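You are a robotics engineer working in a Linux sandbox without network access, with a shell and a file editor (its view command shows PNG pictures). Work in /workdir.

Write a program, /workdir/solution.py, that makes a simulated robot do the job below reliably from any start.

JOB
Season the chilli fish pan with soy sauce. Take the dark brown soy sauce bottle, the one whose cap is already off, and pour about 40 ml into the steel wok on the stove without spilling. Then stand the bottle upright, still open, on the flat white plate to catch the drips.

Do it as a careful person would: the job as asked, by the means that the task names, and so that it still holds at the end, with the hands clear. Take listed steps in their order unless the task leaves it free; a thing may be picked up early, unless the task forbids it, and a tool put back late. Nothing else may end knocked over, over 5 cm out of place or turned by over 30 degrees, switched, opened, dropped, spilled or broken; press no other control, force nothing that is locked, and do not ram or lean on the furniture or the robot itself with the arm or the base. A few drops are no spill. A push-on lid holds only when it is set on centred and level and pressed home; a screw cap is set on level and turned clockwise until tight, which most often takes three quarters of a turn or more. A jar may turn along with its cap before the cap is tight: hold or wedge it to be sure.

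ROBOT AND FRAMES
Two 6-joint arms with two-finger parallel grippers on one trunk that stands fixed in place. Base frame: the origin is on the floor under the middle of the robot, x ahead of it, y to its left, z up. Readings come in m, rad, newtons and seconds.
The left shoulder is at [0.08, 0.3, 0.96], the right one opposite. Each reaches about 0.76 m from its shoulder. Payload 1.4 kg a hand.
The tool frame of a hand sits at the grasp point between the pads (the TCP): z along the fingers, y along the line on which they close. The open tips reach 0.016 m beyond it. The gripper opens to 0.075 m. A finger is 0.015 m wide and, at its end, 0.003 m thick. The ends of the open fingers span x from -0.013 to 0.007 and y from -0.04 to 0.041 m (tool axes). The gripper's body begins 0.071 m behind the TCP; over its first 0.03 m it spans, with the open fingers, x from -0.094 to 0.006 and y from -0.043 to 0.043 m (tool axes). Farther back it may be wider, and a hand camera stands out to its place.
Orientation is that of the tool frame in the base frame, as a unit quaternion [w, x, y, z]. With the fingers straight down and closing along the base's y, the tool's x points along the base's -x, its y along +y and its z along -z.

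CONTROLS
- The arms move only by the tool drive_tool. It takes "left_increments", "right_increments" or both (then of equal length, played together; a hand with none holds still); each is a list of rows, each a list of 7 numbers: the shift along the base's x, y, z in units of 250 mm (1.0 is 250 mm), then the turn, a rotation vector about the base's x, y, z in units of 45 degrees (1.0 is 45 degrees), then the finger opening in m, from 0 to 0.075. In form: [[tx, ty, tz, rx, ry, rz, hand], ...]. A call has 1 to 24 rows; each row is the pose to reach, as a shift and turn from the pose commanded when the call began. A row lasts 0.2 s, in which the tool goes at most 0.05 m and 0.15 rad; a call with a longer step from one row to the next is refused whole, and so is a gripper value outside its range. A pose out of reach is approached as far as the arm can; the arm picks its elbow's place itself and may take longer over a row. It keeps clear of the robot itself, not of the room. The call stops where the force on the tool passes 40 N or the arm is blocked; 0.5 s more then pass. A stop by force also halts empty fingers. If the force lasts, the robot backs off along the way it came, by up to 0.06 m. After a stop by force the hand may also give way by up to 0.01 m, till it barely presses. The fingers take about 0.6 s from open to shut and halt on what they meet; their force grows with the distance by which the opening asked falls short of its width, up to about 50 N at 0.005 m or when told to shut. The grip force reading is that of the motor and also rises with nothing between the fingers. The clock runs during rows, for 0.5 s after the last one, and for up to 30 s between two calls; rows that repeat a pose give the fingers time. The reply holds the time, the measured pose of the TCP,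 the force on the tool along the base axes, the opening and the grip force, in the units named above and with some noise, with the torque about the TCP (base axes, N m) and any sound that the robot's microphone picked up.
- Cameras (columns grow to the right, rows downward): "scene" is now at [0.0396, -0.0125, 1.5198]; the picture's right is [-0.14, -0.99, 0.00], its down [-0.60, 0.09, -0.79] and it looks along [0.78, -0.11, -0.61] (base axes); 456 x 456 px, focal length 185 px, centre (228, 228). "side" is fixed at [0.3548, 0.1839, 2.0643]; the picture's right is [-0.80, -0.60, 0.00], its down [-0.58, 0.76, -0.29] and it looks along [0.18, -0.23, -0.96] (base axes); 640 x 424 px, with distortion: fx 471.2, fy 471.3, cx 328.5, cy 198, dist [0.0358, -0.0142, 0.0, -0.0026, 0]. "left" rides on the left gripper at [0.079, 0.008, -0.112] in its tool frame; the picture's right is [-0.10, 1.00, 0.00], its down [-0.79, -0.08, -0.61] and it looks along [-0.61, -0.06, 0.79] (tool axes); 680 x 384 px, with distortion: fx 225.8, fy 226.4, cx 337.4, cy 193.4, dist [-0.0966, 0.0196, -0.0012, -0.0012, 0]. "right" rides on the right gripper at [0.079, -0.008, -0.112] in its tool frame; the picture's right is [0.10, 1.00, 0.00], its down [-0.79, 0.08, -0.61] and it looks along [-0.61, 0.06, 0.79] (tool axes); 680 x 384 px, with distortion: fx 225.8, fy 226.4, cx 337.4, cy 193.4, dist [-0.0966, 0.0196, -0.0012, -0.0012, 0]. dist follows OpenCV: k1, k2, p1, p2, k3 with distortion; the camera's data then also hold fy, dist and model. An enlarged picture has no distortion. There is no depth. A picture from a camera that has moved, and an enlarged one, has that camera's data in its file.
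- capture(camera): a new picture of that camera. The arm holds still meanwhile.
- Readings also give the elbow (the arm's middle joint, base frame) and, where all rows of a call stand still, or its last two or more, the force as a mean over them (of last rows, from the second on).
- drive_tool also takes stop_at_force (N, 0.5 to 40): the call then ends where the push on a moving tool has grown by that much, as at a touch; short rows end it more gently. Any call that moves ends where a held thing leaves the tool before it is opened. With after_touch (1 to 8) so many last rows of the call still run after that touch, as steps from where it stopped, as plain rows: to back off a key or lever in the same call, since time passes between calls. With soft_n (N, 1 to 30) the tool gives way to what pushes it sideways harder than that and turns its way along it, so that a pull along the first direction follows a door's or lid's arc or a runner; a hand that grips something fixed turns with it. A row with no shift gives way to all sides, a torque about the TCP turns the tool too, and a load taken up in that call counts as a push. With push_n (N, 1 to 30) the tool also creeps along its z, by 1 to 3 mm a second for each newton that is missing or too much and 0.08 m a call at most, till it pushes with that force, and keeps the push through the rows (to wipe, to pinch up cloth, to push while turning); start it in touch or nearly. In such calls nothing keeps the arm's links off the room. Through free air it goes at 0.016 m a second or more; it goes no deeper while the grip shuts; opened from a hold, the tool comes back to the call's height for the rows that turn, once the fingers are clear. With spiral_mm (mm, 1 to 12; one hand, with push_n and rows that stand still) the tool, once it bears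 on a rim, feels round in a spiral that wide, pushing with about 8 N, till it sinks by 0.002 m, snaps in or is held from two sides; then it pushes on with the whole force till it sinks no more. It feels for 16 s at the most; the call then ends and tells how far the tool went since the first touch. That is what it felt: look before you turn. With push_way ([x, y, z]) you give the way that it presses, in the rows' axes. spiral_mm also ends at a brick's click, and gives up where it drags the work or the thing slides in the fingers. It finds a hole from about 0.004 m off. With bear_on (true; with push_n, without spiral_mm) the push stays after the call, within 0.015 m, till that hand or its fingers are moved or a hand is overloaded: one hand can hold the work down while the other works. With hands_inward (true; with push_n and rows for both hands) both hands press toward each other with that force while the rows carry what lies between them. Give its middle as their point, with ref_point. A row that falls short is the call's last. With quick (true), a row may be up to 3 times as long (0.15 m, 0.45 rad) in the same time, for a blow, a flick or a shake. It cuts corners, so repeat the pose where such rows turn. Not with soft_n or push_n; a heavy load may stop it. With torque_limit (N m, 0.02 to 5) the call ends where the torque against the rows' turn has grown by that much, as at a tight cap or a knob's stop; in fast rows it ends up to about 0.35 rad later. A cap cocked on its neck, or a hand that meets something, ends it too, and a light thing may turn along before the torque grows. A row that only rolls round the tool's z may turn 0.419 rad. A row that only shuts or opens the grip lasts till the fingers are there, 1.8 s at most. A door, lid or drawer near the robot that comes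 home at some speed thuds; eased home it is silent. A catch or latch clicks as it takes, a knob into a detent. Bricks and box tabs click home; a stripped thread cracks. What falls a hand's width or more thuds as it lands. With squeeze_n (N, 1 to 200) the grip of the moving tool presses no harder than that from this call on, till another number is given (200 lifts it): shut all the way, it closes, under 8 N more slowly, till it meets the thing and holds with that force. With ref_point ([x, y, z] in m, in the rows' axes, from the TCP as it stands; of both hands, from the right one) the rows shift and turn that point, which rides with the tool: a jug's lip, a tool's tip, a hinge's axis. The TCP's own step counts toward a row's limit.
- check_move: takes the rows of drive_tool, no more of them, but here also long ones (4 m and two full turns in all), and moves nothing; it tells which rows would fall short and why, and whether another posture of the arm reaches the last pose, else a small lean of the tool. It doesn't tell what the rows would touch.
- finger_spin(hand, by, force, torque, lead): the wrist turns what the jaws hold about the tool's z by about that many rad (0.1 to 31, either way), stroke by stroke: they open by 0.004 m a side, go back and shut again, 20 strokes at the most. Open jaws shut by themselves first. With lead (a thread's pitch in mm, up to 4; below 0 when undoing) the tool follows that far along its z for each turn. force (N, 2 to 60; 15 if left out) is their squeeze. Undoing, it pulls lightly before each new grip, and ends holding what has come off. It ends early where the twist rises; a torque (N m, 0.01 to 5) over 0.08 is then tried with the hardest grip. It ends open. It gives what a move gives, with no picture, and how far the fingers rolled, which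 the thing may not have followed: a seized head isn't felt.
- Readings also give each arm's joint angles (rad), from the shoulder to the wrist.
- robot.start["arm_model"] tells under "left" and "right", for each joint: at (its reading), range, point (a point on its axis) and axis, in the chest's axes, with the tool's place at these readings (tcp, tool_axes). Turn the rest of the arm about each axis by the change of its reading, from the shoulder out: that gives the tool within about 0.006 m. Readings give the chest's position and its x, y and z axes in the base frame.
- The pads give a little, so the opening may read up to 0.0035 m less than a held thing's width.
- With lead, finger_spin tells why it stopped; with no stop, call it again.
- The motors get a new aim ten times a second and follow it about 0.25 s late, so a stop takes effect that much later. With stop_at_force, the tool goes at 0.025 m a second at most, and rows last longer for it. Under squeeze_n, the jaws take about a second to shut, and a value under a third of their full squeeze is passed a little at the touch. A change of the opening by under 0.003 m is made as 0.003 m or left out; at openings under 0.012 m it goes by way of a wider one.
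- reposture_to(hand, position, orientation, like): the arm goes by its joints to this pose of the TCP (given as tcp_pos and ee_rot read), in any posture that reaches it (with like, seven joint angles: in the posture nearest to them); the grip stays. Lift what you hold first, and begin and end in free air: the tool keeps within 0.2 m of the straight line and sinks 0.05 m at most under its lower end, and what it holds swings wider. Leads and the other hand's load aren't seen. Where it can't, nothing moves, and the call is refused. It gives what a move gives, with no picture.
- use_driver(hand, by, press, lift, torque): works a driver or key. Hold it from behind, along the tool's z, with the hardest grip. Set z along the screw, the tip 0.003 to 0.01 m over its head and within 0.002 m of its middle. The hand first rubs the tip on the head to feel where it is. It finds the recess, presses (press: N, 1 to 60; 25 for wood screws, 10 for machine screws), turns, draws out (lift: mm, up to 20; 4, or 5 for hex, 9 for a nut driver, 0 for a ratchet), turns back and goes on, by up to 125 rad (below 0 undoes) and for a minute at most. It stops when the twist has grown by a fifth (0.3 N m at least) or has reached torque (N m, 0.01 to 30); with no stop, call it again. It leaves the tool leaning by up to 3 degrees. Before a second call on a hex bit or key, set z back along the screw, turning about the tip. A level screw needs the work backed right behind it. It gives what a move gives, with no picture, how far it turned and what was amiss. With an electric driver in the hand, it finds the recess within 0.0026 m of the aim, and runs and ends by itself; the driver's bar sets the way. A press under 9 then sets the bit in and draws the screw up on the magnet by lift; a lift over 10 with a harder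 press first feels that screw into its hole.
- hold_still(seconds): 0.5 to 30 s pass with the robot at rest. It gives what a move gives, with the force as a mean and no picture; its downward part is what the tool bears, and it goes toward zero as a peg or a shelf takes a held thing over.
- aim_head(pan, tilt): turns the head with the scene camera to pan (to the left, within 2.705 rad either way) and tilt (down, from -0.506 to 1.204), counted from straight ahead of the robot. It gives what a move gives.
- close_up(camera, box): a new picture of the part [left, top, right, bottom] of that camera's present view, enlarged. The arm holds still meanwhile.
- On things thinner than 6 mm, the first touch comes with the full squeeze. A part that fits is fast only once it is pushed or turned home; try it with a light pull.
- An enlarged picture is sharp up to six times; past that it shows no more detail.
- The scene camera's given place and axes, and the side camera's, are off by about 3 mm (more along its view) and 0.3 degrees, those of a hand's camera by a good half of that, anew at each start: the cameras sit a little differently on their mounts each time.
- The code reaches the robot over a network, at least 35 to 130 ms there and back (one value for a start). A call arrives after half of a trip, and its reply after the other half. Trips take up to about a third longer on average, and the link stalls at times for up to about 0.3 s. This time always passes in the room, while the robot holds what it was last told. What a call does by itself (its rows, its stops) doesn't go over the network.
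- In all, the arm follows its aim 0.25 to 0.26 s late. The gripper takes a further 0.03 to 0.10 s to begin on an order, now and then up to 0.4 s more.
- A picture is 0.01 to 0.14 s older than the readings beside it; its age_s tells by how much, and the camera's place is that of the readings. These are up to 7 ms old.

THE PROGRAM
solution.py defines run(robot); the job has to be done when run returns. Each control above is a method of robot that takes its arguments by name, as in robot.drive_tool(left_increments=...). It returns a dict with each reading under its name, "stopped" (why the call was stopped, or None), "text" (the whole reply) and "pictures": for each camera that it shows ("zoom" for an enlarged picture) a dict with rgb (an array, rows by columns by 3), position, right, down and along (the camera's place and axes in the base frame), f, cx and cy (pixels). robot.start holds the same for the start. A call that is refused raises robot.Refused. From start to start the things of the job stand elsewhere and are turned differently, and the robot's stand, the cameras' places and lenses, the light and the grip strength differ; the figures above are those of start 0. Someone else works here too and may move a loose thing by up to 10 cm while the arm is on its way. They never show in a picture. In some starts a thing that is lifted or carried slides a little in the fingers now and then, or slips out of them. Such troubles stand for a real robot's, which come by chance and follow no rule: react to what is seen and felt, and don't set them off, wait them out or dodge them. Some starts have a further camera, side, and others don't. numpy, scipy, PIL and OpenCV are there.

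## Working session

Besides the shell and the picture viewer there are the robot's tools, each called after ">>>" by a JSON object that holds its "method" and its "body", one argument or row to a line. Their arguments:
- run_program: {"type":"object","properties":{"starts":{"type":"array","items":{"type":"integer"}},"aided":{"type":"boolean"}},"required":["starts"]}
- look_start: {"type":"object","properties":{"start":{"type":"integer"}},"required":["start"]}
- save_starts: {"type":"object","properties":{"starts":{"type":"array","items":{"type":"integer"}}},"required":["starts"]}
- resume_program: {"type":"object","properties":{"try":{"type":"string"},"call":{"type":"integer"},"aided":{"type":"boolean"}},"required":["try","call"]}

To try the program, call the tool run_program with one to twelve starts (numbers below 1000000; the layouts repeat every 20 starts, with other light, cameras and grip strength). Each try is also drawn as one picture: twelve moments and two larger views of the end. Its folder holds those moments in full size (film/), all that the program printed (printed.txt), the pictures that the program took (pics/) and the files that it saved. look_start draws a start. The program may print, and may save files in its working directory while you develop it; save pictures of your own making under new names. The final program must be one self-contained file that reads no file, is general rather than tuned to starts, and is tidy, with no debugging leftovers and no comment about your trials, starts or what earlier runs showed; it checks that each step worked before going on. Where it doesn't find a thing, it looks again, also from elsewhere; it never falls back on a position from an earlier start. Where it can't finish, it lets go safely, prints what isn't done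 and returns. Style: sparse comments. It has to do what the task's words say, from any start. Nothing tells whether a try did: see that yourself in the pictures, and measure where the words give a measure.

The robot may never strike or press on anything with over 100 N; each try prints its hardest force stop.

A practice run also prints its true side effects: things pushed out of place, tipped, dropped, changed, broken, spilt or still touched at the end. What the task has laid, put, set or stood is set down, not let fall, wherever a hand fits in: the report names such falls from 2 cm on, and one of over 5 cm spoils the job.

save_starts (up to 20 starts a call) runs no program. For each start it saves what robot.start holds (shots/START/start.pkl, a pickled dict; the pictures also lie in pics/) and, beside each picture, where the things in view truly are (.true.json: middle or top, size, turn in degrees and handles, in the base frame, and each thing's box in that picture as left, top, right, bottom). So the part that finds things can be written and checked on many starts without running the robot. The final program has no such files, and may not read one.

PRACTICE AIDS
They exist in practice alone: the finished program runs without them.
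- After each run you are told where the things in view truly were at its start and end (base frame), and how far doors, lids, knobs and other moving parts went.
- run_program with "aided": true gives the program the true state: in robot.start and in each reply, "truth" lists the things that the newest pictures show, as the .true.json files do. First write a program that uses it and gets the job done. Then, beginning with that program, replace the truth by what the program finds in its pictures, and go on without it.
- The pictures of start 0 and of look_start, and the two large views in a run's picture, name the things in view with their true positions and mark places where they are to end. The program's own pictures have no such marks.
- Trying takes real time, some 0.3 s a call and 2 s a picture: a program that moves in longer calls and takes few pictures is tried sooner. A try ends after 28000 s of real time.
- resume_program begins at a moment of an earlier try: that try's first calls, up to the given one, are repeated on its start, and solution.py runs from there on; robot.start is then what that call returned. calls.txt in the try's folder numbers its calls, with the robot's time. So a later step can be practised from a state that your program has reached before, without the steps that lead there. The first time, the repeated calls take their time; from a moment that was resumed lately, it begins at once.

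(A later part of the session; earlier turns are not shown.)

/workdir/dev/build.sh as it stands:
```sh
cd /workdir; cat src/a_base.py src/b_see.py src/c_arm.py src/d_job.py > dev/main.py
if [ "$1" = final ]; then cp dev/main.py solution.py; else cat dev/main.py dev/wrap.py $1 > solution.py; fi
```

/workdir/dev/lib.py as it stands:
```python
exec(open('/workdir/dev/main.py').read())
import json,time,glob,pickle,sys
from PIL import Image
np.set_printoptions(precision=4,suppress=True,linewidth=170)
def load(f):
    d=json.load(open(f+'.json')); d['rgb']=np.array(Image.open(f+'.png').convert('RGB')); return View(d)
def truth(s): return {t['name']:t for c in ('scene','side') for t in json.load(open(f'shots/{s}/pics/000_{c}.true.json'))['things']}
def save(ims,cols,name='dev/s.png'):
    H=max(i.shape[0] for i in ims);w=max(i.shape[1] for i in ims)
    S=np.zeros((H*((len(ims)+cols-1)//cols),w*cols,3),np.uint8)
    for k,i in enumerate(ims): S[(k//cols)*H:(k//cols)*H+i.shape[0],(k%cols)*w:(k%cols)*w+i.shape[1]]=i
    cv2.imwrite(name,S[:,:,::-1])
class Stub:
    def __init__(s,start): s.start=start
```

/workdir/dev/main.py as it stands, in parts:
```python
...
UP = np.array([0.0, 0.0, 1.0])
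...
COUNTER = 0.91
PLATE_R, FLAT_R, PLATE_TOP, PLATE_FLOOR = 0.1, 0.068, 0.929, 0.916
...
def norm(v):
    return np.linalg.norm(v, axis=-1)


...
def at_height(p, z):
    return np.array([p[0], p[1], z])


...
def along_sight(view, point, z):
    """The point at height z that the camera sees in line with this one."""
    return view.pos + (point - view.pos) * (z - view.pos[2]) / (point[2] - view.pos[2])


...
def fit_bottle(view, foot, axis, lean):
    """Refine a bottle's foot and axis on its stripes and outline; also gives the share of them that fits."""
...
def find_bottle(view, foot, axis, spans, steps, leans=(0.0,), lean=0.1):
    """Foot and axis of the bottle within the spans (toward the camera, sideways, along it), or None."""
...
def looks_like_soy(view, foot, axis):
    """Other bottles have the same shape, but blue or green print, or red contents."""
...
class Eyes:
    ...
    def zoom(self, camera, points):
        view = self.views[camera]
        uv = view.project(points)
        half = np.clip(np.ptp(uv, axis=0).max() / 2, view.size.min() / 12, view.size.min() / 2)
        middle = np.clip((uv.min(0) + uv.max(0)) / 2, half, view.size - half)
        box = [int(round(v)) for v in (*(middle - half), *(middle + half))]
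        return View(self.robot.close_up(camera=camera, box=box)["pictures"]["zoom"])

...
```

>>> {"method": "run_program", "body": {
  "starts": [80,100],
  "aided": true
}}

```text
start 80: the program ran to its end; ended at 186 s after 200 calls; force stops 0; side effects: none; picture: runs/028_start80/film.png
truly, at the start (base frame, m): soy sauce bottle middle [0.402, 0.114, 0.994], turned -46.0 degrees; steel kadai middle [0.722, -0.11, 1.076], turned -89.0 degrees; serving plate middle [0.65, 0.15, 0.92], turned -90.0 degrees; back left burner knob middle [0.572, -0.255, 0.954], turned to 0.0 degrees (shut 0.0, open 170.0); back right burner knob middle [0.572, -0.388, 0.954], turned to 0.0 degrees (shut 0.0, open 170.0); front left burner knob middle [0.572, -0.122, 0.954], turned to 0.0 degrees (shut 0.0, open 170.0); bottle cap middle [0.55, 0.45, 0.918], turned -90.0 degrees; front right burner knob middle [0.572, -0.521, 0.954], turned to 0.0 degrees (shut 0.0, open 170.0); igniter button middle [0.59, -0.057, 0.951], slid to -0.0 (shut 0.0, open 0.006); top drawer unit drawer middle [0.612, 0.385, 0.779], slid to 0.0 (shut 0.0, open 0.475); pan support middle [0.717, -0.425, 1.012], turned -41.0 degrees; small burner head middle [0.717, -0.425, 1.008], turned -40.0 degrees; steel skimmer middle [0.658, -0.165, 1.103], turned -142.0 degrees; tablespoon middle [0.53, 0.65, 0.919], turned -90.0 degrees; pan support middle [0.722, -0.11, 1.012], turned -43.0 degrees; second drawer unit drawer middle [0.612, 0.385, 0.635], slid to 0.0 (shut 0.0, open 0.475)
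truly, at the end (base frame, m): soy sauce bottle middle [0.653, 0.146, 1.0], turned -33.0 degrees; steel kadai middle [0.722, -0.11, 1.076], turned -89.0 degrees; serving plate middle [0.65, 0.15, 0.92], turned -90.0 degrees; back left burner knob middle [0.572, -0.255, 0.954], turned to 0.0 degrees (shut 0.0, open 170.0); back right burner knob middle [0.572, -0.388, 0.954], turned to 0.0 degrees (shut 0.0, open 170.0); front left burner knob middle [0.572, -0.122, 0.954], turned to 0.0 degrees (shut 0.0, open 170.0); steel skimmer middle [0.658, -0.165, 1.103], turned -142.0 degrees; front right burner knob middle [0.572, -0.521, 0.954], turned to 0.0 degrees (shut 0.0, open 170.0); igniter button middle [0.59, -0.057, 0.951], slid to -0.0 (shut 0.0, open 0.006)
truly, parts that move: back left burner knob turns from 0 (shut) to 170 (open) degrees: 0 at the start, 0 to 0 on the way, 0 at the end; back right burner knob turns from 0 (shut) to 170 (open) degrees: 0 at the start, 0 to 0 on the way, 0 at the end; front left burner knob turns from 0 (shut) to 170 (open) degrees: 0 at the start, 0 to 0 on the way, 0 at the end; front right burner knob turns from 0 (shut) to 170 (open) degrees: 0 at the start, 0 to 0 on the way, 0 at the end; igniter button slides from 0 (shut) to 6 (open) mm: -0 at the start, -0 to -0 on the way, -0 at the end; top drawer unit drawer slides from 0 (shut) to 475 (open) mm: 0 at the start, 0 to 0 on the way, 0 at the end; second drawer unit drawer slides from 0 (shut) to 475 (open) mm: 0 at the start, 0 to 0 on the way, 0 at the end
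use left
first arm left
use right
Poured 43 of 106 ml.
use left
Done: the bottle stands open on the plate.

start 100: the program ran to its end; ended at 193 s after 214 calls; force stops 0; side effects: none; picture: runs/028_start100/film.png
truly, at the start (base frame, m): soy sauce bottle middle [0.402, 0.114, 0.994], turned -46.0 degrees; steel kadai middle [0.722, -0.11, 1.076], turned -89.0 degrees; serving plate middle [0.65, 0.15, 0.92], turned -90.0 degrees; back left burner knob middle [0.572, -0.255, 0.954], turned to 0.0 degrees (shut 0.0, open 170.0); back right burner knob middle [0.572, -0.388, 0.954], turned to 0.0 degrees (shut 0.0, open 170.0); front left burner knob middle [0.572, -0.122, 0.954], turned to 0.0 degrees (shut 0.0, open 170.0); bottle cap middle [0.55, 0.45, 0.918], turned -90.0 degrees; front right burner knob middle [0.572, -0.521, 0.954], turned to 0.0 degrees (shut 0.0, open 170.0); igniter button middle [0.59, -0.057, 0.951], slid to -0.0 (shut 0.0, open 0.006); top drawer unit drawer middle [0.612, 0.385, 0.779], slid to 0.0 (shut 0.0, open 0.475); pan support middle [0.717, -0.425, 1.012], turned -41.0 degrees; small burner head middle [0.717, -0.425, 1.008], turned -40.0 degrees; steel skimmer middle [0.658, -0.165, 1.103], turned -142.0 degrees; tablespoon middle [0.53, 0.65, 0.919], turned -90.0 degrees; pan support middle [0.722, -0.11, 1.012], turned -43.0 degrees; second drawer unit drawer middle [0.612, 0.385, 0.635], slid to 0.0 (shut 0.0, open 0.475)
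truly, at the end (base frame, m): soy sauce bottle middle [0.649, 0.147, 1.0], turned -33.0 degrees; steel kadai middle [0.722, -0.11, 1.076], turned -89.0 degrees; serving plate middle [0.65, 0.15, 0.92], turned -90.0 degrees; back left burner knob middle [0.572, -0.255, 0.954], turned to 0.0 degrees (shut 0.0, open 170.0); back right burner knob middle [0.572, -0.388, 0.954], turned to 0.0 degrees (shut 0.0, open 170.0); front left burner knob middle [0.572, -0.122, 0.954], turned to 0.0 degrees (shut 0.0, open 170.0); steel skimmer middle [0.658, -0.165, 1.103], turned -142.0 degrees; front right burner knob middle [0.572, -0.521, 0.954], turned to 0.0 degrees (shut 0.0, open 170.0); bottle cap middle [0.55, 0.45, 0.918], turned -90.0 degrees; igniter button middle [0.59, -0.057, 0.951], slid to -0.0 (shut 0.0, open 0.006)
truly, parts that move: back left burner knob turns from 0 (shut) to 170 (open) degrees: 0 at the start, 0 to 0 on the way, 0 at the end; back right burner knob turns from 0 (shut) to 170 (open) degrees: 0 at the start, 0 to 0 on the way, 0 at the end; front left burner knob turns from 0 (shut) to 170 (open) degrees: 0 at the start, 0 to 0 on the way, 0 at the end; front right burner knob turns from 0 (shut) to 170 (open) degrees: 0 at the start, 0 to 0 on the way, 0 at the end; igniter button slides from 0 (shut) to 6 (open) mm: -0 at the start, -0 to -0 on the way, -0 at the end; top drawer unit drawer slides from 0 (shut) to 475 (open) mm: 0 at the start, 0 to 0 on the way, 0 at the end; second drawer unit drawer slides from 0 (shut) to 475 (open) mm: 0 at the start, 0 to 0 on the way, 0 at the end
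use left
first arm left
use right
Poured 41 of 113 ml.
use left
Done: the bottle stands open on the plate.
```

```bash
cd /workdir && sh dev/build.sh final && cp solution.py dev/solution_v21.py && awk 'length>120' solution.py; python -m pyflakes solution.py 2>/dev/null; grep -n "open(\|pickle\|truth" solution.py; wc -l solution.py; md5sum solution.py
```

```text
1126 solution.py
217eca1389ee9e674232e74c502ff902  solution.py
```

>>> {"method": "run_program", "body": {
  "starts": [130,131,132,133,134,135,136,137,138,139]
}}

```text
start 130: the program ran to its end; ended at 139 s after 153 calls; force stops 0; side effects: none; picture: runs/029_start130/film.png
truly, at the start (base frame, m): soy sauce bottle middle [0.349, 0.224, 0.994], turned -70.0 degrees; steel kadai middle [0.672, -0.06, 1.076], turned -89.0 degrees; serving plate middle [0.581, 0.273, 0.92], turned -164.0 degrees; back right burner knob middle [0.522, -0.338, 0.954], turned to 0.0 degrees (shut 0.0, open 170.0); back left burner knob middle [0.522, -0.205, 0.954], turned to 0.0 degrees (shut 0.0, open 170.0); front right burner knob middle [0.522, -0.471, 0.954], turned to 0.0 degrees (shut 0.0, open 170.0); bottle cap middle [0.5, 0.5, 0.918], turned -90.0 degrees; front left burner knob middle [0.522, -0.072, 0.954], turned to 0.0 degrees (shut 0.0, open 170.0); tablespoon middle [0.48, 0.7, 0.919], turned -90.0 degrees; igniter button middle [0.54, -0.007, 0.951], slid to -0.0 (shut 0.0, open 0.006); pan support middle [0.667, -0.375, 1.012], turned -41.0 degrees; small burner head middle [0.667, -0.375, 1.008], turned -40.0 degrees; top drawer unit drawer middle [0.562, 0.435, 0.779], slid to 0.0 (shut 0.0, open 0.475); steel skimmer middle [0.608, -0.115, 1.103], turned -142.0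 degrees
truly, at the end (base frame, m): soy sauce bottle middle [0.585, 0.274, 1.0], turned -59.0 degrees; steel kadai middle [0.672, -0.06, 1.076], turned -89.0 degrees; serving plate middle [0.581, 0.273, 0.92], turned -164.0 degrees; back right burner knob middle [0.522, -0.338, 0.954], turned to 0.0 degrees (shut 0.0, open 170.0); back left burner knob middle [0.522, -0.205, 0.954], turned to 0.0 degrees (shut 0.0, open 170.0); front right burner knob middle [0.522, -0.471, 0.954], turned to 0.0 degrees (shut 0.0, open 170.0); front left burner knob middle [0.522, -0.072, 0.954], turned to 0.0 degrees (shut 0.0, open 170.0); igniter button middle [0.54, -0.007, 0.951], slid to -0.0 (shut 0.0, open 0.006); pan support middle [0.667, -0.375, 1.012], turned -41.0 degrees; small burner head middle [0.667, -0.375, 1.008], turned -40.0 degrees; bottle cap middle [0.5, 0.5, 0.918], turned -90.0 degrees; steel skimmer middle [0.608, -0.115, 1.103], turned -142.0 degrees
truly, parts that move: back right burner knob turns from 0 (shut) to 170 (open) degrees: 0 at the start, 0 to 0 on the way, 0 at the end; back left burner knob turns from 0 (shut) to 170 (open) degrees: 0 at the start, 0 to 0 on the way, 0 at the end; front right burner knob turns from 0 (shut) to 170 (open) degrees: 0 at the start, 0 to 0 on the way, 0 at the end; front left burner knob turns from 0 (shut) to 170 (open) degrees: 0 at the start, 0 to 0 on the way, 0 at the end; igniter button slides from 0 (shut) to 6 (open) mm: -0 at the start, -0 to -0 on the way, -0 at the end; top drawer unit drawer slides from 0 (shut) to 475 (open) mm: 0 at the start, 0 to 0 on the way, 0 at the end
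Poured 41 of 119 ml.
Done: the bottle stands open on the plate.

start 131: the program ran to its end; ended at 149 s after 176 calls; force stops 0; side effects: none; picture: runs/029_start131/film.png
truly, at the start (base frame, m): soy sauce bottle middle [0.39, 0.256, 0.994], turned 76.0 degrees; steel kadai middle [0.672, -0.06, 1.076], turned -89.0 degrees; serving plate middle [0.584, 0.267, 0.92], turned -87.0 degrees; back right burner knob middle [0.522, -0.338, 0.954], turned to 0.0 degrees (shut 0.0, open 170.0); back left burner knob middle [0.522, -0.205, 0.954], turned to 0.0 degrees (shut 0.0, open 170.0); front right burner knob middle [0.522, -0.471, 0.954], turned to 0.0 degrees (shut 0.0, open 170.0); bottle cap middle [0.5, 0.5, 0.918], turned -90.0 degrees; front left burner knob middle [0.522, -0.072, 0.954], turned to 0.0 degrees (shut 0.0, open 170.0); tablespoon middle [0.48, 0.7, 0.919], turned -90.0 degrees; igniter button middle [0.54, -0.007, 0.951], slid to -0.0 (shut 0.0, open 0.006); pan support middle [0.667, -0.375, 1.012], turned -41.0 degrees; small burner head middle [0.667, -0.375, 1.008], turned -40.0 degrees; top drawer unit drawer middle [0.562, 0.435, 0.779], slid to 0.0 (shut 0.0, open 0.475); steel skimmer middle [0.608, -0.115, 1.103], turned -142.0 degrees
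truly, at the end (base frame, m): soy sauce bottle middle [0.586, 0.267, 1.0], turned 72.0 degrees; steel kadai middle [0.672, -0.06, 1.076], turned -89.0 degrees; serving plate middle [0.584, 0.267, 0.92], turned -87.0 degrees; back right burner knob middle [0.522, -0.338, 0.954], turned to 0.0 degrees (shut 0.0, open 170.0); back left burner knob middle [0.522, -0.205, 0.954], turned to 0.0 degrees (shut 0.0, open 170.0); front right burner knob middle [0.522, -0.471, 0.954], turned to 0.0 degrees (shut 0.0, open 170.0); front left burner knob middle [0.522, -0.072, 0.954], turned to 0.0 degrees (shut 0.0, open 170.0); igniter button middle [0.54, -0.007, 0.951], slid to -0.0 (shut 0.0, open 0.006); bottle cap middle [0.5, 0.5, 0.918], turned -90.0 degrees; pan support middle [0.667, -0.375, 1.012], turned -41.0 degrees; small burner head middle [0.667, -0.375, 1.008], turned -40.0 degrees; steel skimmer middle [0.608, -0.115, 1.103], turned -142.0 degrees
truly, parts that move: back right burner knob turns from 0 (shut) to 170 (open) degrees: 0 at the start, 0 to 0 on the way, 0 at the end; back left burner knob turns from 0 (shut) to 170 (open) degrees: 0 at the start, 0 to 0 on the way, 0 at the end; front right burner knob turns from 0 (shut) to 170 (open) degrees: 0 at the start, 0 to 0 on the way, 0 at the end; front left burner knob turns from 0 (shut) to 170 (open) degrees: 0 at the start, 0 to 0 on the way, 0 at the end; igniter button slides from 0 (shut) to 6 (open) mm: -0 at the start, -0 to -0 on the way, -0 at the end; top drawer unit drawer slides from 0 (shut) to 475 (open) mm: 0 at the start, 0 to 0 on the way, 0 at the end; second drawer unit drawer slides from 0 (shut) to 475 (open) mm: 0 at the start, 0 to 0 on the way, 0 at the end
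The bottle slid in the fingers; taking it anew.
Poured 39 of 95 ml.
Done: the bottle stands open on the plate.

start 132: the program ran to its end; ended at 114 s after 138 calls; force stops 0; side effects: none; picture: runs/029_start132/film.png
truly, at the start (base frame, m): soy sauce bottle middle [0.537, -0.042, 0.994], turned 179.0 degrees; steel kadai middle [0.468, -0.482, 1.076], turned -134.0 degrees; serving plate middle [0.597, -0.209, 0.92], turned 41.0 degrees; front left burner knob middle [0.354, -0.385, 0.954], turned to 0.0 degrees (shut 0.0, open 170.0); igniter button middle [0.413, -0.352, 0.951], slid to -0.0 (shut 0.0, open 0.006); back left burner knob middle [0.259, -0.479, 0.954], turned to 0.0 degrees (shut 0.0, open 170.0); steel skimmer middle [0.383, -0.476, 1.103], turned 173.0 degrees; large burner head middle [0.468, -0.482, 1.008], turned -60.0 degrees; pan support middle [0.468, -0.482, 1.012], turned -88.0 degrees; back right burner knob middle [0.165, -0.573, 0.954], turned to 0.0 degrees (shut 0.0, open 170.0); small burner head middle [0.242, -0.702, 1.008], turned -85.0 degrees; pan support middle [0.242, -0.702, 1.012], turned -86.0 degrees; gas stove middle [0.455, -0.683, 0.958], turned -135.0 degrees; chopped garlic bowl middle [0.707, -0.361, 0.929], turned -135.0 degrees; front right burner knob middle [0.071, -0.667, 0.954], turned to 0.0 degrees (shut 0.0, open 170.0)
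truly, at the end (base frame, m): soy sauce bottle middle [0.598, -0.203, 1.0], turned 149.0 degrees; steel kadai middle [0.468, -0.482, 1.076], turned -134.0 degrees; serving plate middle [0.597, -0.209, 0.92], turned 41.0 degrees; front left burner knob middle [0.354, -0.385, 0.954], turned to 0.0 degrees (shut 0.0, open 170.0); steel skimmer middle [0.383, -0.476, 1.103], turned 173.0 degrees; back left burner knob middle [0.259, -0.479, 0.954], turned to 0.0 degrees (shut 0.0, open 170.0); pan support middle [0.468, -0.482, 1.012], turned -88.0 degrees; back right burner knob middle [0.165, -0.573, 0.954], turned to 0.0 degrees (shut 0.0, open 170.0)
truly, parts that move: front left burner knob turns from 0 (shut) to 170 (open) degrees: 0 at the start, 0 to 0 on the way, 0 at the end; igniter button slides from 0 (shut) to 6 (open) mm: -0 at the start, -0 to -0 on the way, -0 at the end; back left burner knob turns from 0 (shut) to 170 (open) degrees: 0 at the start, 0 to 0 on the way, 0 at the end; back right burner knob turns from 0 (shut) to 170 (open) degrees: 0 at the start, 0 to 0 on the way, 0 at the end; front right burner knob turns from 0 (shut) to 170 (open) degrees: 0 at the start, 0 to 0 on the way, 0 at the end; top drawer unit drawer slides from 0 (shut) to 475 (open) mm: 0 at the start, 0 to 0 on the way, 0 at the end; second drawer unit drawer slides from 0 (shut) to 475 (open) mm: 0 at the start, 0 to 0 on the way, 0 at the end
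Poured 38 of 90 ml.
Done: the bottle stands open on the plate.

start 133: the program ran to its end; ended at 140 s after 155 calls; force stops 0; side effects: none; picture: runs/029_start133/film.png
truly, at the start (base frame, m): soy sauce bottle middle [0.43, 0.14, 0.994], turned -84.0 degrees; steel kadai middle [0.672, -0.11, 1.076], turned -89.0 degrees; serving plate middle [0.6, 0.15, 0.92], turned -90.0 degrees; back left burner knob middle [0.522, -0.255, 0.954], turned to 0.0 degrees (shut 0.0, open 170.0); back right burner knob middle [0.522, -0.388, 0.954], turned to 0.0 degrees (shut 0.0, open 170.0); bottle cap middle [0.5, 0.45, 0.918], turned -90.0 degrees; front left burner knob middle [0.522, -0.122, 0.954], turned to 0.0 degrees (shut 0.0, open 170.0); tablespoon middle [0.48, 0.65, 0.919], turned -90.0 degrees; front right burner knob middle [0.522, -0.521, 0.954], turned to 0.0 degrees (shut 0.0, open 170.0); igniter button middle [0.54, -0.057, 0.951], slid to -0.0 (shut 0.0, open 0.006); pan support middle [0.667, -0.425, 1.012], turned -41.0 degrees; small burner head middle [0.667, -0.425, 1.008], turned -40.0 degrees; steel skimmer middle [0.608, -0.165, 1.103], turned -142.0 degrees; top drawer unit drawer middle [0.562, 0.385, 0.779], slid to 0.0 (shut 0.0, open 0.475); pan support middle [0.672, -0.11, 1.012], turned -43.0 degrees; large burner head middle [0.672, -0.11, 1.008], turned -15.0 degrees
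truly, at the end (base frame, m): soy sauce bottle middle [0.6, 0.146, 1.0], turned -76.0 degrees; steel kadai middle [0.672, -0.11, 1.076], turned -89.0 degrees; serving plate middle [0.6, 0.15, 0.92], turned -90.0 degrees; back left burner knob middle [0.522, -0.255, 0.954], turned to 0.0 degrees (shut 0.0, open 170.0); back right burner knob middle [0.522, -0.388, 0.954], turned to 0.0 degrees (shut 0.0, open 170.0); front left burner knob middle [0.522, -0.122, 0.954], turned to 0.0 degrees (shut 0.0, open 170.0); front right burner knob middle [0.522, -0.521, 0.954], turned to 0.0 degrees (shut 0.0, open 170.0); igniter button middle [0.54, -0.057, 0.951], slid to -0.0 (shut 0.0, open 0.006); bottle cap middle [0.5, 0.45, 0.918], turned -90.0 degrees; pan support middle [0.667, -0.425, 1.012], turned -41.0 degrees; small burner head middle [0.667, -0.425, 1.008], turned -40.0 degrees; steel skimmer middle [0.608, -0.165, 1.103], turned -142.0 degrees; pan support middle [0.672, -0.11, 1.012], turned -43.0 degrees; large burner head middle [0.672, -0.11, 1.008], turned -15.0 degrees
truly, parts that move: back left burner knob turns from 0 (shut) to 170 (open) degrees: 0 at the start, 0 to 0 on the way, 0 at the end; back right burner knob turns from 0 (shut) to 170 (open) degrees: 0 at the start, 0 to 0 on the way, 0 at the end; front left burner knob turns from 0 (shut) to 170 (open) degrees: 0 at the start, 0 to 0 on the way, 0 at the end; front right burner knob turns from 0 (shut) to 170 (open) degrees: 0 at the start, 0 to 0 on the way, 0 at the end; igniter button slides from 0 (shut) to 6 (open) mm: -0 at the start, -0 to -0 on the way, -0 at the end; top drawer unit drawer slides from 0 (shut) to 475 (open) mm: 0 at the start, 0 to 0 on the way, 0 at the end
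Poured 39 of 109 ml.
Done: the bottle stands open on the plate.

start 134: the program ran to its end; ended at 130 s after 159 calls; force stops 0; side effects: none; picture: runs/029_start134/film.png
truly, at the start (base frame, m): soy sauce bottle middle [0.415, 0.263, 0.994], turned 61.0 degrees; steel kadai middle [0.672, -0.06, 1.076], turned -89.0 degrees; serving plate middle [0.591, 0.291, 0.92], turned -86.0 degrees; back right burner knob middle [0.522, -0.338, 0.954], turned to 0.0 degrees (shut 0.0, open 170.0); back left burner knob middle [0.522, -0.205, 0.954], turned to 0.0 degrees (shut 0.0, open 170.0); front right burner knob middle [0.522, -0.471, 0.954], turned to 0.0 degrees (shut 0.0, open 170.0); bottle cap middle [0.5, 0.5, 0.918], turned -90.0 degrees; front left burner knob middle [0.522, -0.072, 0.954], turned to 0.0 degrees (shut 0.0, open 170.0); tablespoon middle [0.48, 0.7, 0.919], turned -90.0 degrees; igniter button middle [0.54, -0.007, 0.951], slid to -0.0 (shut 0.0, open 0.006); pan support middle [0.667, -0.375, 1.012], turned -41.0 degrees; small burner head middle [0.667, -0.375, 1.008], turned -40.0 degrees; top drawer unit drawer middle [0.562, 0.435, 0.779], slid to 0.0 (shut 0.0, open 0.475); steel skimmer middle [0.608, -0.115, 1.103], turned -142.0 degrees
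truly, at the end (base frame, m): soy sauce bottle middle [0.592, 0.288, 1.0], turned 71.0 degrees; steel kadai middle [0.672, -0.06, 1.076], turned -89.0 degrees; serving plate middle [0.591, 0.291, 0.92], turned -86.0 degrees; back right burner knob middle [0.522, -0.338, 0.954], turned to 0.0 degrees (shut 0.0, open 170.0); back left burner knob middle [0.522, -0.205, 0.954], turned to 0.0 degrees (shut 0.0, open 170.0); front right burner knob middle [0.522, -0.471, 0.954], turned to 0.0 degrees (shut 0.0, open 170.0); front left burner knob middle [0.522, -0.072, 0.954], turned to 0.0 degrees (shut 0.0, open 170.0); bottle cap middle [0.5, 0.5, 0.918], turned -90.0 degrees; pan support middle [0.667, -0.375, 1.012], turned -41.0 degrees; small burner head middle [0.667, -0.375, 1.008], turned -40.0 degrees; steel skimmer middle [0.608, -0.115, 1.103], turned -142.0 degrees
truly, parts that move: back right burner knob turns from 0 (shut) to 170 (open) degrees: 0 at the start, 0 to 0 on the way, 0 at the end; back left burner knob turns from 0 (shut) to 170 (open) degrees: 0 at the start, 0 to 0 on the way, 0 at the end; front right burner knob turns from 0 (shut) to 170 (open) degrees: 0 at the start, 0 to 0 on the way, 0 at the end; front left burner knob turns from 0 (shut) to 170 (open) degrees: 0 at the start, 0 to 0 on the way, 0 at the end; igniter button slides from 0 (shut) to 6 (open) mm: -0 at the start, -0 to -0 on the way, -0 at the end; top drawer unit drawer slides from 0 (shut) to 475 (open) mm: 0 at the start, 0 to 0 on the way, 0 at the end; second drawer unit drawer slides from 0 (shut) to 475 (open) mm: 0 at the start, 0 to 0 on the way, 0 at the end
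Poured 40 of 128 ml.
Done: the bottle stands open on the plate.

start 135: the program ran to its end; ended at 125 s after 143 calls; force stops 0; side effects: none; picture: runs/029_start135/film.png
truly, at the start (base frame, m): soy sauce bottle middle [0.384, 0.184, 0.994], turned -177.0 degrees; steel kadai middle [0.672, -0.06, 1.076], turned -89.0 degrees; serving plate middle [0.6, 0.2, 0.92], turned -90.0 degrees; back right burner knob middle [0.522, -0.338, 0.954], turned to 0.0 degrees (shut 0.0, open 170.0); back left burner knob middle [0.522, -0.205, 0.954], turned to 0.0 degrees (shut 0.0, open 170.0); front right burner knob middle [0.522, -0.471, 0.954], turned to 0.0 degrees (shut 0.0, open 170.0); bottle cap middle [0.5, 0.5, 0.918], turned -90.0 degrees; front left burner knob middle [0.522, -0.072, 0.954], turned to 0.0 degrees (shut 0.0, open 170.0); tablespoon middle [0.48, 0.7, 0.919], turned -90.0 degrees; pan support middle [0.667, -0.375, 1.012], turned -41.0 degrees; small burner head middle [0.667, -0.375, 1.008], turned -40.0 degrees; top drawer unit drawer middle [0.562, 0.435, 0.779], slid to 0.0 (shut 0.0, open 0.475); steel skimmer middle [0.608, -0.115, 1.103], turned -142.0 degrees
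truly, at the end (base frame, m): soy sauce bottle middle [0.599, 0.201, 1.0], turned -168.0 degrees; steel kadai middle [0.672, -0.06, 1.076], turned -89.0 degrees; serving plate middle [0.6, 0.2, 0.92], turned -90.0 degrees; back right burner knob middle [0.522, -0.338, 0.954], turned to 0.0 degrees (shut 0.0, open 170.0); back left burner knob middle [0.522, -0.205, 0.954], turned to 0.0 degrees (shut 0.0, open 170.0); front right burner knob middle [0.522, -0.471, 0.954], turned to 0.0 degrees (shut 0.0, open 170.0); front left burner knob middle [0.522, -0.072, 0.954], turned to 0.0 degrees (shut 0.0, open 170.0); pan support middle [0.667, -0.375, 1.012], turned -41.0 degrees; small burner head middle [0.667, -0.375, 1.008], turned -40.0 degrees; bottle cap middle [0.5, 0.5, 0.918], turned -90.0 degrees; steel skimmer middle [0.608, -0.115, 1.103], turned -142.0 degrees
truly, parts that move: back right burner knob turns from 0 (shut) to 170 (open) degrees: 0 at the start, 0 to 0 on the way, 0 at the end; back left burner knob turns from 0 (shut) to 170 (open) degrees: 0 at the start, 0 to 0 on the way, 0 at the end; front right burner knob turns from 0 (shut) to 170 (open) degrees: 0 at the start, 0 to 0 on the way, 0 at the end; front left burner knob turns from 0 (shut) to 170 (open) degrees: 0 at the start, 0 to 0 on the way, 0 at the end; top drawer unit drawer slides from 0 (shut) to 475 (open) mm: 0 at the start, 0 to 0 on the way, 0 at the end; igniter button slides from 0 (shut) to 6 (open) mm: -0 at the start, -0 to -0 on the way, -0 at the end
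Poured 39 of 97 ml.
Done: the bottle stands open on the plate.

start 136: the program ran to its end; ended at 128 s after 162 calls; force stops 0; side effects: none; picture: runs/029_start136/film.png
truly, at the start (base frame, m): soy sauce bottle middle [0.564, -0.063, 0.994], turned 65.0 degrees; steel kadai middle [0.503, -0.447, 1.076], turned -134.0 degrees; serving plate middle [0.678, -0.165, 0.92], turned -137.0 degrees; front left burner knob middle [0.389, -0.349, 0.954], turned to 0.0 degrees (shut 0.0, open 170.0); back left burner knob middle [0.295, -0.443, 0.954], turned to 0.0 degrees (shut 0.0, open 170.0); igniter button middle [0.448, -0.316, 0.951], slid to -0.0 (shut 0.0, open 0.006); steel skimmer middle [0.419, -0.44, 1.103], turned 173.0 degrees; large burner head middle [0.503, -0.447, 1.008], turned -60.0 degrees; pan support middle [0.503, -0.447, 1.012], turned -88.0 degrees; back right burner knob middle [0.201, -0.537, 0.954], turned to 0.0 degrees (shut 0.0, open 170.0); small burner head middle [0.278, -0.666, 1.008], turned -85.0 degrees; pan support middle [0.278, -0.666, 1.012], turned -86.0 degrees; gas stove middle [0.491, -0.648, 0.958], turned -135.0 degrees; front right burner knob middle [0.107, -0.631, 0.954], turned to 0.0 degrees (shut 0.0, open 170.0)
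truly, at the end (base frame, m): soy sauce bottle middle [0.682, -0.165, 1.0], turned 41.0 degrees; steel kadai middle [0.503, -0.447, 1.076], turned -134.0 degrees; serving plate middle [0.678, -0.165, 0.92], turned -137.0 degrees; front left burner knob middle [0.389, -0.349, 0.954], turned to 0.0 degrees (shut 0.0, open 170.0); steel skimmer middle [0.419, -0.44, 1.103], turned 173.0 degrees; back left burner knob middle [0.295, -0.443, 0.954], turned to 0.0 degrees (shut 0.0, open 170.0); pan support middle [0.503, -0.447, 1.012], turned -88.0 degrees; back right burner knob middle [0.201, -0.537, 0.954], turned to 0.0 degrees (shut 0.0, open 170.0)
truly, parts that move: front left burner knob turns from 0 (shut) to 170 (open) degrees: 0 at the start, 0 to 0 on the way, 0 at the end; back left burner knob turns from 0 (shut) to 170 (open) degrees: 0 at the start, 0 to 0 on the way, 0 at the end; igniter button slides from 0 (shut) to 6 (open) mm: -0 at the start, -0 to -0 on the way, -0 at the end; back right burner knob turns from 0 (shut) to 170 (open) degrees: 0 at the start, 0 to 0 on the way, 0 at the end; front right burner knob turns from 0 (shut) to 170 (open) degrees: 0 at the start, 0 to 0 on the way, 0 at the end; top drawer unit drawer slides from 0 (shut) to 475 (open) mm: 0 at the start, 0 to 0 on the way, 0 at the end; second drawer unit drawer slides from 0 (shut) to 475 (open) mm: 0 at the start, 0 to 0 on the way, 0 at the end
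Poured 40 of 120 ml.
Done: the bottle stands open on the plate.

start 137: the program ran to its end; ended at 184 s after 222 calls; force stops 0; side effects: none; picture: runs/029_start137/film.png
truly, at the start (base frame, m): soy sauce bottle middle [0.465, -0.095, 0.994], turned 169.0 degrees; steel kadai middle [0.503, -0.518, 1.076], turned -134.0 degrees; serving plate middle [0.636, -0.283, 0.92], turned -135.0 degrees; front left burner knob middle [0.389, -0.42, 0.954], turned to 0.0 degrees (shut 0.0, open 170.0); igniter button middle [0.448, -0.387, 0.951], slid to -0.0 (shut 0.0, open 0.006); back left burner knob middle [0.295, -0.514, 0.954], turned to 0.0 degrees (shut 0.0, open 170.0); pan support middle [0.503, -0.518, 1.012], turned -88.0 degrees; steel skimmer middle [0.419, -0.511, 1.103], turned 173.0 degrees; back right burner knob middle [0.201, -0.608, 0.954], turned to 0.0 degrees (shut 0.0, open 170.0)
truly, at the end (base frame, m): soy sauce bottle middle [0.638, -0.279, 1.0], turned 117.0 degrees; steel kadai middle [0.503, -0.518, 1.076], turned -134.0 degrees; serving plate middle [0.636, -0.283, 0.92], turned -135.0 degrees; front left burner knob middle [0.389, -0.42, 0.954], turned to 0.0 degrees (shut 0.0, open 170.0); igniter button middle [0.448, -0.387, 0.951], slid to -0.0 (shut 0.0, open 0.006); steel skimmer middle [0.419, -0.511, 1.103], turned 173.0 degrees; back left burner knob middle [0.295, -0.514, 0.954], turned to 0.0 degrees (shut 0.0, open 170.0); pan support middle [0.503, -0.518, 1.012], turned -88.0 degrees; back right burner knob middle [0.201, -0.608, 0.954], turned to 0.0 degrees (shut 0.0, open 170.0)
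truly, parts that move: front left burner knob turns from 0 (shut) to 170 (open) degrees: 0 at the start, 0 to 0 on the way, 0 at the end; igniter button slides from 0 (shut) to 6 (open) mm: -0 at the start, -0 to -0 on the way, -0 at the end; back left burner knob turns from 0 (shut) to 170 (open) degrees: 0 at the start, 0 to 0 on the way, 0 at the end; back right burner knob turns from 0 (shut) to 170 (open) degrees: 0 at the start, 0 to 0 on the way, 0 at the end; top drawer unit drawer slides from 0 (shut) to 475 (open) mm: 0 at the start, 0 to 0 on the way, 0 at the end
The bottle slid in the fingers; taking it anew.
The bottle slid in the fingers; taking it anew.
Poured 39 of 97 ml.
Done: the bottle stands open on the plate.

start 138: the program ran to its end; ended at 161 s after 216 calls; force stops 0; side effects: none; picture: runs/029_start138/film.png
truly, at the start (base frame, m): soy sauce bottle middle [0.354, 0.179, 0.994], turned 96.0 degrees; steel kadai middle [0.672, -0.06, 1.076], turned -89.0 degrees; serving plate middle [0.584, 0.269, 0.92], turned 74.0 degrees; back right burner knob middle [0.522, -0.338, 0.954], turned to 0.0 degrees (shut 0.0, open 170.0); back left burner knob middle [0.522, -0.205, 0.954], turned to 0.0 degrees (shut 0.0, open 170.0); front right burner knob middle [0.522, -0.471, 0.954], turned to 0.0 degrees (shut 0.0, open 170.0); bottle cap middle [0.5, 0.5, 0.918], turned -90.0 degrees; front left burner knob middle [0.522, -0.072, 0.954], turned to 0.0 degrees (shut 0.0, open 170.0); tablespoon middle [0.48, 0.7, 0.919], turned -90.0 degrees; igniter button middle [0.54, -0.007, 0.951], slid to -0.0 (shut 0.0, open 0.006); pan support middle [0.667, -0.375, 1.012], turned -41.0 degrees; small burner head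 middle [0.667, -0.375, 1.008], turned -40.0 degrees; top drawer unit drawer middle [0.562, 0.435, 0.779], slid to 0.0 (shut 0.0, open 0.475); steel skimmer middle [0.608, -0.115, 1.103], turned -142.0 degrees
truly, at the end (base frame, m): soy sauce bottle middle [0.584, 0.268, 1.0], turned 105.0 degrees; steel kadai middle [0.672, -0.06, 1.076], turned -89.0 degrees; serving plate middle [0.584, 0.269, 0.92], turned 74.0 degrees; back right burner knob middle [0.522, -0.338, 0.954], turned to 0.0 degrees (shut 0.0, open 170.0); back left burner knob middle [0.522, -0.205, 0.954], turned to 0.0 degrees (shut 0.0, open 170.0); front right burner knob middle [0.522, -0.471, 0.954], turned to 0.0 degrees (shut 0.0, open 170.0); front left burner knob middle [0.522, -0.072, 0.954], turned to 0.0 degrees (shut 0.0, open 170.0); bottle cap middle [0.5, 0.5, 0.918], turned -90.0 degrees; pan support middle [0.667, -0.375, 1.012], turned -41.0 degrees; small burner head middle [0.667, -0.375, 1.008], turned -40.0 degrees; steel skimmer middle [0.608, -0.115, 1.103], turned -142.0 degrees
truly, parts that move: back right burner knob turns from 0 (shut) to 170 (open) degrees: 0 at the start, 0 to 0 on the way, 0 at the end; back left burner knob turns from 0 (shut) to 170 (open) degrees: 0 at the start, 0 to 0 on the way, 0 at the end; front right burner knob turns from 0 (shut) to 170 (open) degrees: 0 at the start, 0 to 0 on the way, 0 at the end; front left burner knob turns from 0 (shut) to 170 (open) degrees: 0 at the start, 0 to 0 on the way, 0 at the end; igniter button slides from 0 (shut) to 6 (open) mm: -0 at the start, -0 to -0 on the way, -0 at the end; top drawer unit drawer slides from 0 (shut) to 475 (open) mm: 0 at the start, 0 to 0 on the way, 0 at the end
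Poured 41 of 122 ml.
Not done: I can't find the bottle standing. Poured 41 of 40 ml; the bottle is on the plate.

start 139: the program ran to its end; ended at 132 s after 159 calls; force stops 0; side effects: none; picture: runs/029_start139/film.png
truly, at the start (base frame, m): soy sauce bottle middle [0.386, 0.163, 0.994], turned 139.0 degrees; steel kadai middle [0.672, -0.11, 1.076], turned -89.0 degrees; serving plate middle [0.581, 0.212, 0.92], turned 93.0 degrees; back left burner knob middle [0.522, -0.255, 0.954], turned to 0.0 degrees (shut 0.0, open 170.0); back right burner knob middle [0.522, -0.388, 0.954], turned to 0.0 degrees (shut 0.0, open 170.0); bottle cap middle [0.5, 0.45, 0.918], turned -90.0 degrees; front left burner knob middle [0.522, -0.122, 0.954], turned to 0.0 degrees (shut 0.0, open 170.0); tablespoon middle [0.48, 0.65, 0.919], turned -90.0 degrees; front right burner knob middle [0.522, -0.521, 0.954], turned to 0.0 degrees (shut 0.0, open 170.0); igniter button middle [0.54, -0.057, 0.951], slid to -0.0 (shut 0.0, open 0.006); pan support middle [0.667, -0.425, 1.012], turned -41.0 degrees; small burner head middle [0.667, -0.425, 1.008], turned -40.0 degrees; steel skimmer middle [0.608, -0.165, 1.103], turned -142.0 degrees; top drawer unit drawer middle [0.562, 0.385, 0.779], slid to 0.0 (shut 0.0, open 0.475); pan support middle [0.672, -0.11, 1.012], turned -43.0 degrees; large burner head middle [0.672, -0.11, 1.008], turned -15.0 degrees
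truly, at the end (base frame, m): soy sauce bottle middle [0.583, 0.212, 1.0], turned 153.0 degrees; steel kadai middle [0.672, -0.11, 1.076], turned -89.0 degrees; serving plate middle [0.581, 0.212, 0.92], turned 93.0 degrees; back left burner knob middle [0.522, -0.255, 0.954], turned to 0.0 degrees (shut 0.0, open 170.0); back right burner knob middle [0.522, -0.388, 0.954], turned to 0.0 degrees (shut 0.0, open 170.0); front left burner knob middle [0.522, -0.122, 0.954], turned to 0.0 degrees (shut 0.0, open 170.0); front right burner knob middle [0.522, -0.521, 0.954], turned to 0.0 degrees (shut 0.0, open 170.0); igniter button middle [0.54, -0.057, 0.951], slid to -0.0 (shut 0.0, open 0.006); pan support middle [0.667, -0.425, 1.012], turned -41.0 degrees; small burner head middle [0.667, -0.425, 1.008], turned -40.0 degrees; steel skimmer middle [0.608, -0.165, 1.103], turned -142.0 degrees; pan support middle [0.672, -0.11, 1.012], turned -43.0 degrees; large burner head middle [0.672, -0.11, 1.008], turned -15.0 degrees
truly, parts that move: back left burner knob turns from 0 (shut) to 170 (open) degrees: 0 at the start, 0 to 0 on the way, 0 at the end; back right burner knob turns from 0 (shut) to 170 (open) degrees: 0 at the start, 0 to 0 on the way, 0 at the end; front left burner knob turns from 0 (shut) to 170 (open) degrees: 0 at the start, 0 to 0 on the way, 0 at the end; front right burner knob turns from 0 (shut) to 170 (open) degrees: 0 at the start, 0 to 0 on the way, 0 at the end; igniter button slides from 0 (shut) to 6 (open) mm: -0 at the start, -0 to -0 on the way, -0 at the end; top drawer unit drawer slides from 0 (shut) to 475 (open) mm: 0 at the start, 0 to 0 on the way, 0 at the end
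Poured 42 of 108 ml.
Done: the bottle stands open on the plate.
```

```bash
cd /workdir && ls runs/029_start138/pics | grep png | tail -60 | tr '\n' ' '; grep -n "" runs/029_start138/calls.txt | sed -n '150,175p' | cut -c1-130; cat dev/t28.py
```

```text
123_zoom.png 126_left.png 127_zoom.png 130_left.png 131_zoom.png 134_left.png 135_zoom.png 140_left.png 141_zoom.png 144_left.png 145_zoom.png 149_left.png 150_zoom.png 153_left.png 154_zoom.png 158_left.png 162_left.png 163_zoom.png 165_zoom.png 166_left.png 183_zoom.png 184_scene.png 185_zoom.png 186_side.png 187_zoom.png 189_scene.png 190_zoom.png 192_scene.png 193_zoom.png 194_zoom.png 195_zoom.png 197_scene.png 198_zoom.png 200_zoom.png 201_scene.png 202_zoom.png 203_side.png 204_zoom.png 206_scene.png 207_zoom.png 209_scene.png 210_zoom.png 211_zoom.png 212_zoom.png 214_scene.png 215_zoom.png 218_zoom.png 219_scene.png 220_zoom.png 221_side.png 222_zoom.png 224_scene.png 225_zoom.png 227_scene.png 228_zoom.png 229_zoom.png 230_zoom.png 231_zoom.png 233_scene.png 234_zoom.png 150:150 115.1 s drive_tool
151:151 115.8 s drive_tool
152:152 116.6 s drive_tool
153:153 117.4 s drive_tool
154:154 118.1 s drive_tool
155:155 118.9 s drive_tool
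156:156 119.7 s drive_tool
157:157 120.4 s drive_tool
158:158 121.2 s drive_tool
159:159 122.9 s drive_tool
160:160 124.7 s drive_tool
161:161 126.5 s drive_tool
162:162 128.6 s drive_tool
163:163 128.7 s close_up
164:164 129.0 s capture
165:165 129.2 s close_up
166:166 129.5 s capture
167:167 129.7 s close_up
168:168 131.3 s aim_head
169:169 131.4 s capture
170:170 131.6 s close_up
171:171 133.5 s aim_head
172:172 133.5 s capture
173:173 133.7 s close_up
174:174 134.0 s close_up
175:175 134.2 s close_up
exec(open('dev/lib.py').read())
ims=[]
for d in sorted(glob.glob('runs/%s*'%sys.argv[1])):
    fs=sorted(glob.glob(d+'/pics/*zoom.png'))
    im=cv2.resize(np.array(Image.open(fs[-1]).convert('RGB')),(270,270),interpolation=cv2.INTER_AREA)
    cv2.putText(im,d.split('start')[1],(4,18),0,0.6,(255,255,0),2); ims.append(im)
save(ims,5)
```

```bash
cd /workdir && cat > dev/t44.py <<'E'
exec(open('dev/lib.py').read())
true=np.array([0.584,0.268,PLATE_FLOOR]); ims=[]
for n in (183,185,187,190,198,200):
    v=load(f'runs/029_start138/pics/{n}_zoom'); t=time.time()
    f=find_bottle(v,true,UP,(0.11,0.11,0),(0.0005,0.001,1),lean=0.005)
    g=fit_bottle(v,true,UP,0.005)
    print(n,v.size,f and (f[0],f[1],looks_like_soy(v,*f)),'| direct',g[0],g[1],round(g[2],2),looks_like_soy(v,*g[:2]))
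    ims.append(cv2.resize(v.img.astype(np.uint8),(420,420),interpolation=cv2.INTER_AREA))
save(ims,3)
E
python dev/t44.py
```

```text
183 [456 456] (array([0.6575, 0.2999, 0.8281]), array([0.1634, 0.0888, 0.9826]), np.True_) | direct [0.6541 0.2984 0.8321] [0.1556 0.0845 0.9842] 0.59 True
185 [456 456] (array([0.6561, 0.2991, 0.8299]), array([0.1586, 0.0885, 0.9834]), np.True_) | direct [0.6522 0.2975 0.8345] [0.1512 0.0824 0.9851] 0.66 True
187 [640 422] None | direct [0.584 0.268 0.916] [0. 0. 1.] 0.0 True
190 [456 456] (array([0.6468, 0.2895, 0.8443]), array([0.1315, 0.0664, 0.9891]), np.True_) | direct [0.6313 0.2855 0.8618] [0.1011 0.0366 0.9942] 0.69 True
198 [456 456] (array([0.6552, 0.2994, 0.83  ]), array([0.1614, 0.0836, 0.9833]), np.True_) | direct [0.6574 0.3003 0.8274] [0.1677 0.0875 0.9819] 0.75 True
200 [456 456] (array([0.6535, 0.2985, 0.8323]), array([0.156 , 0.0818, 0.9844]), np.True_) | direct [0.6539 0.2983 0.8321] [0.1537 0.0845 0.9845] 0.72 True
```

View /workdir/dev/s.png

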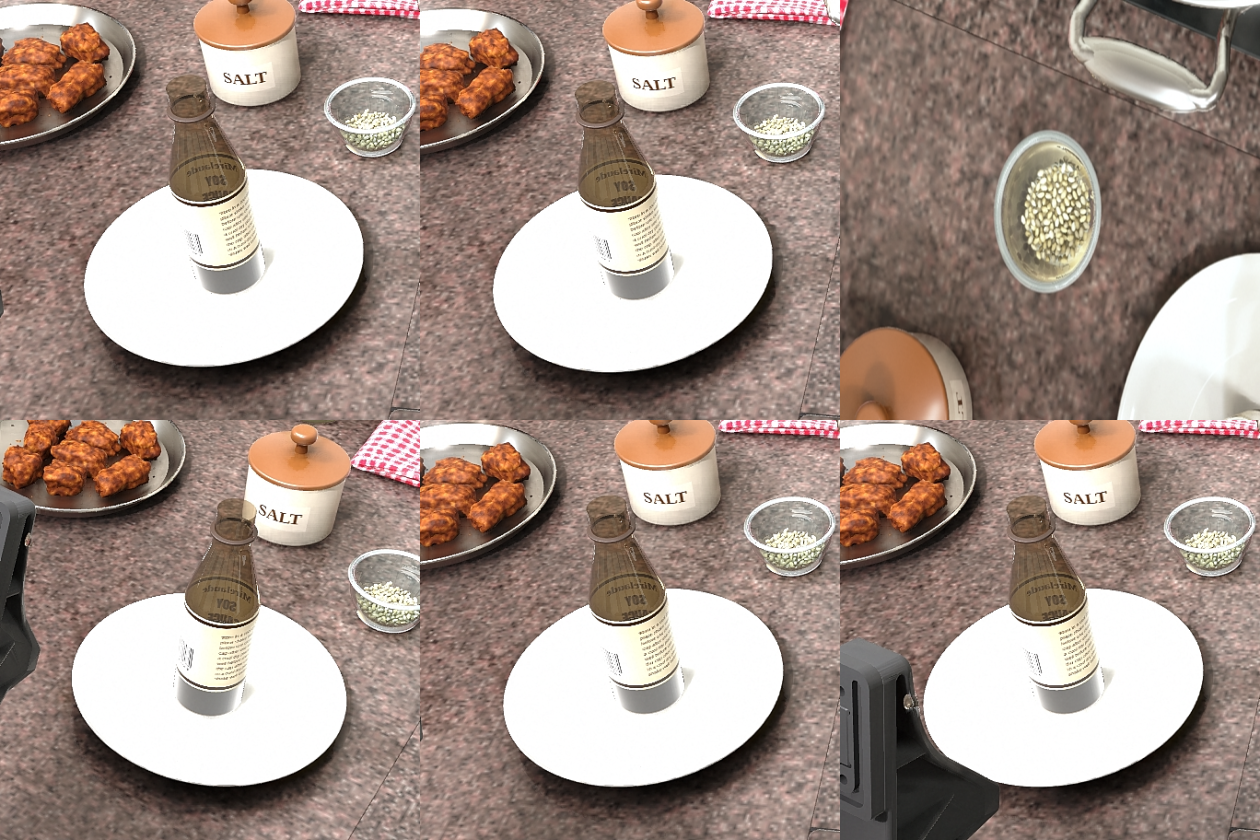

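```bash
cd /workdir && cat > dev/t45.py <<'E'
exec(open('dev/lib.py').read())
from multiprocessing import Pool
import os
cv2.setNumThreads(1)
TR={s:truth(s) for s in range(20)}
def one(f):
    v=load(f[:-4])
    if v.pos[2]<1.45 or v.f[0]<500: return None
    s=int(f.split('start')[1].split('/')[0])%20
    d=v.axes[:,2]; g=at_height(v.pos+d*(COUNTER+0.06-v.pos[2])/d[2],COUNTER)
    if v.size[0]/v.f[0]>0.5: return None
    r=find_bottle(v,g,UP,(0.11,0.11,0),(0.0005,0.001,1),lean=0.005)
    b,p=(np.array(TR[s][k]['centre'])[:2] for k in ('soy sauce bottle','serving plate'))
    if r is None: return f,None,norm(g[:2]-b),norm(g[:2]-p)
    x=along_sight(v,r[0],COUNTER)[:2]
    return f,(r[0][2],r[1][2],looks_like_soy(v,*r),fit_bottle(v,*r,0.005)[2]),norm(x-b),norm(x-p)
fs=[f for f in sorted(glob.glob('runs/*/pics/*zoom.png')) if int(f[5:8])>=15]
with Pool(os.cpu_count()) as P: out=[o for o in P.map(one,fs,8) if o]
pickle.dump(out,open('dev/t45.pkl','wb')); print(len(fs),len(out))
E
nproc; OMP_NUM_THREADS=1 OPENBLAS_NUM_THREADS=1 timeout 570 python dev/t45.py
```

```text
2
2528 553
```

```bash
cd /workdir && python - <<'E'
import pickle,numpy as np
out=pickle.load(open('dev/t45.pkl','rb'))
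for name,sel in (('at start place',lambda o:o[2]<0.035),('on plate',lambda o:o[3]<0.035),('other',lambda o:min(o[2:])>=0.035)):
    S=[o for o in out if sel(o)]; F=[o for o in S if o[1]]
    print(name,len(S),'found',len(F))
    if F:
        A=np.array([o[1] for o in F],float); print('  z',np.percentile(A[:,0],[0,2,10,50,90,100]).round(3),'az',np.percentile(A[:,1],[0,2,10,50]).round(4),'soy',A[:,2].mean().round(3),'share',np.percentile(A[:,3],[0,2,10,50]).round(2))
    if name=='other':
        for o in F: print('   ',o[0][5:],np.round(np.array(o[1],float),3),np.round(o[2:],3))
    else:
        print('  not found:',[o[0][5:-9].replace('/pics','') for o in S if not o[1]][:70])
        print('  weak:',[(o[0][5:-9].replace('/pics',''),round(o[1][0],3),round(o[1][3],2)) for o in F if o[1][3]<0.8 or abs(o[1][0]-.913)>0.025])
E
```

```text
at start place 0 found 0
  not found: []
  weak: []
on plate 0 found 0
  not found: []
  weak: []
other 553 found 0
```

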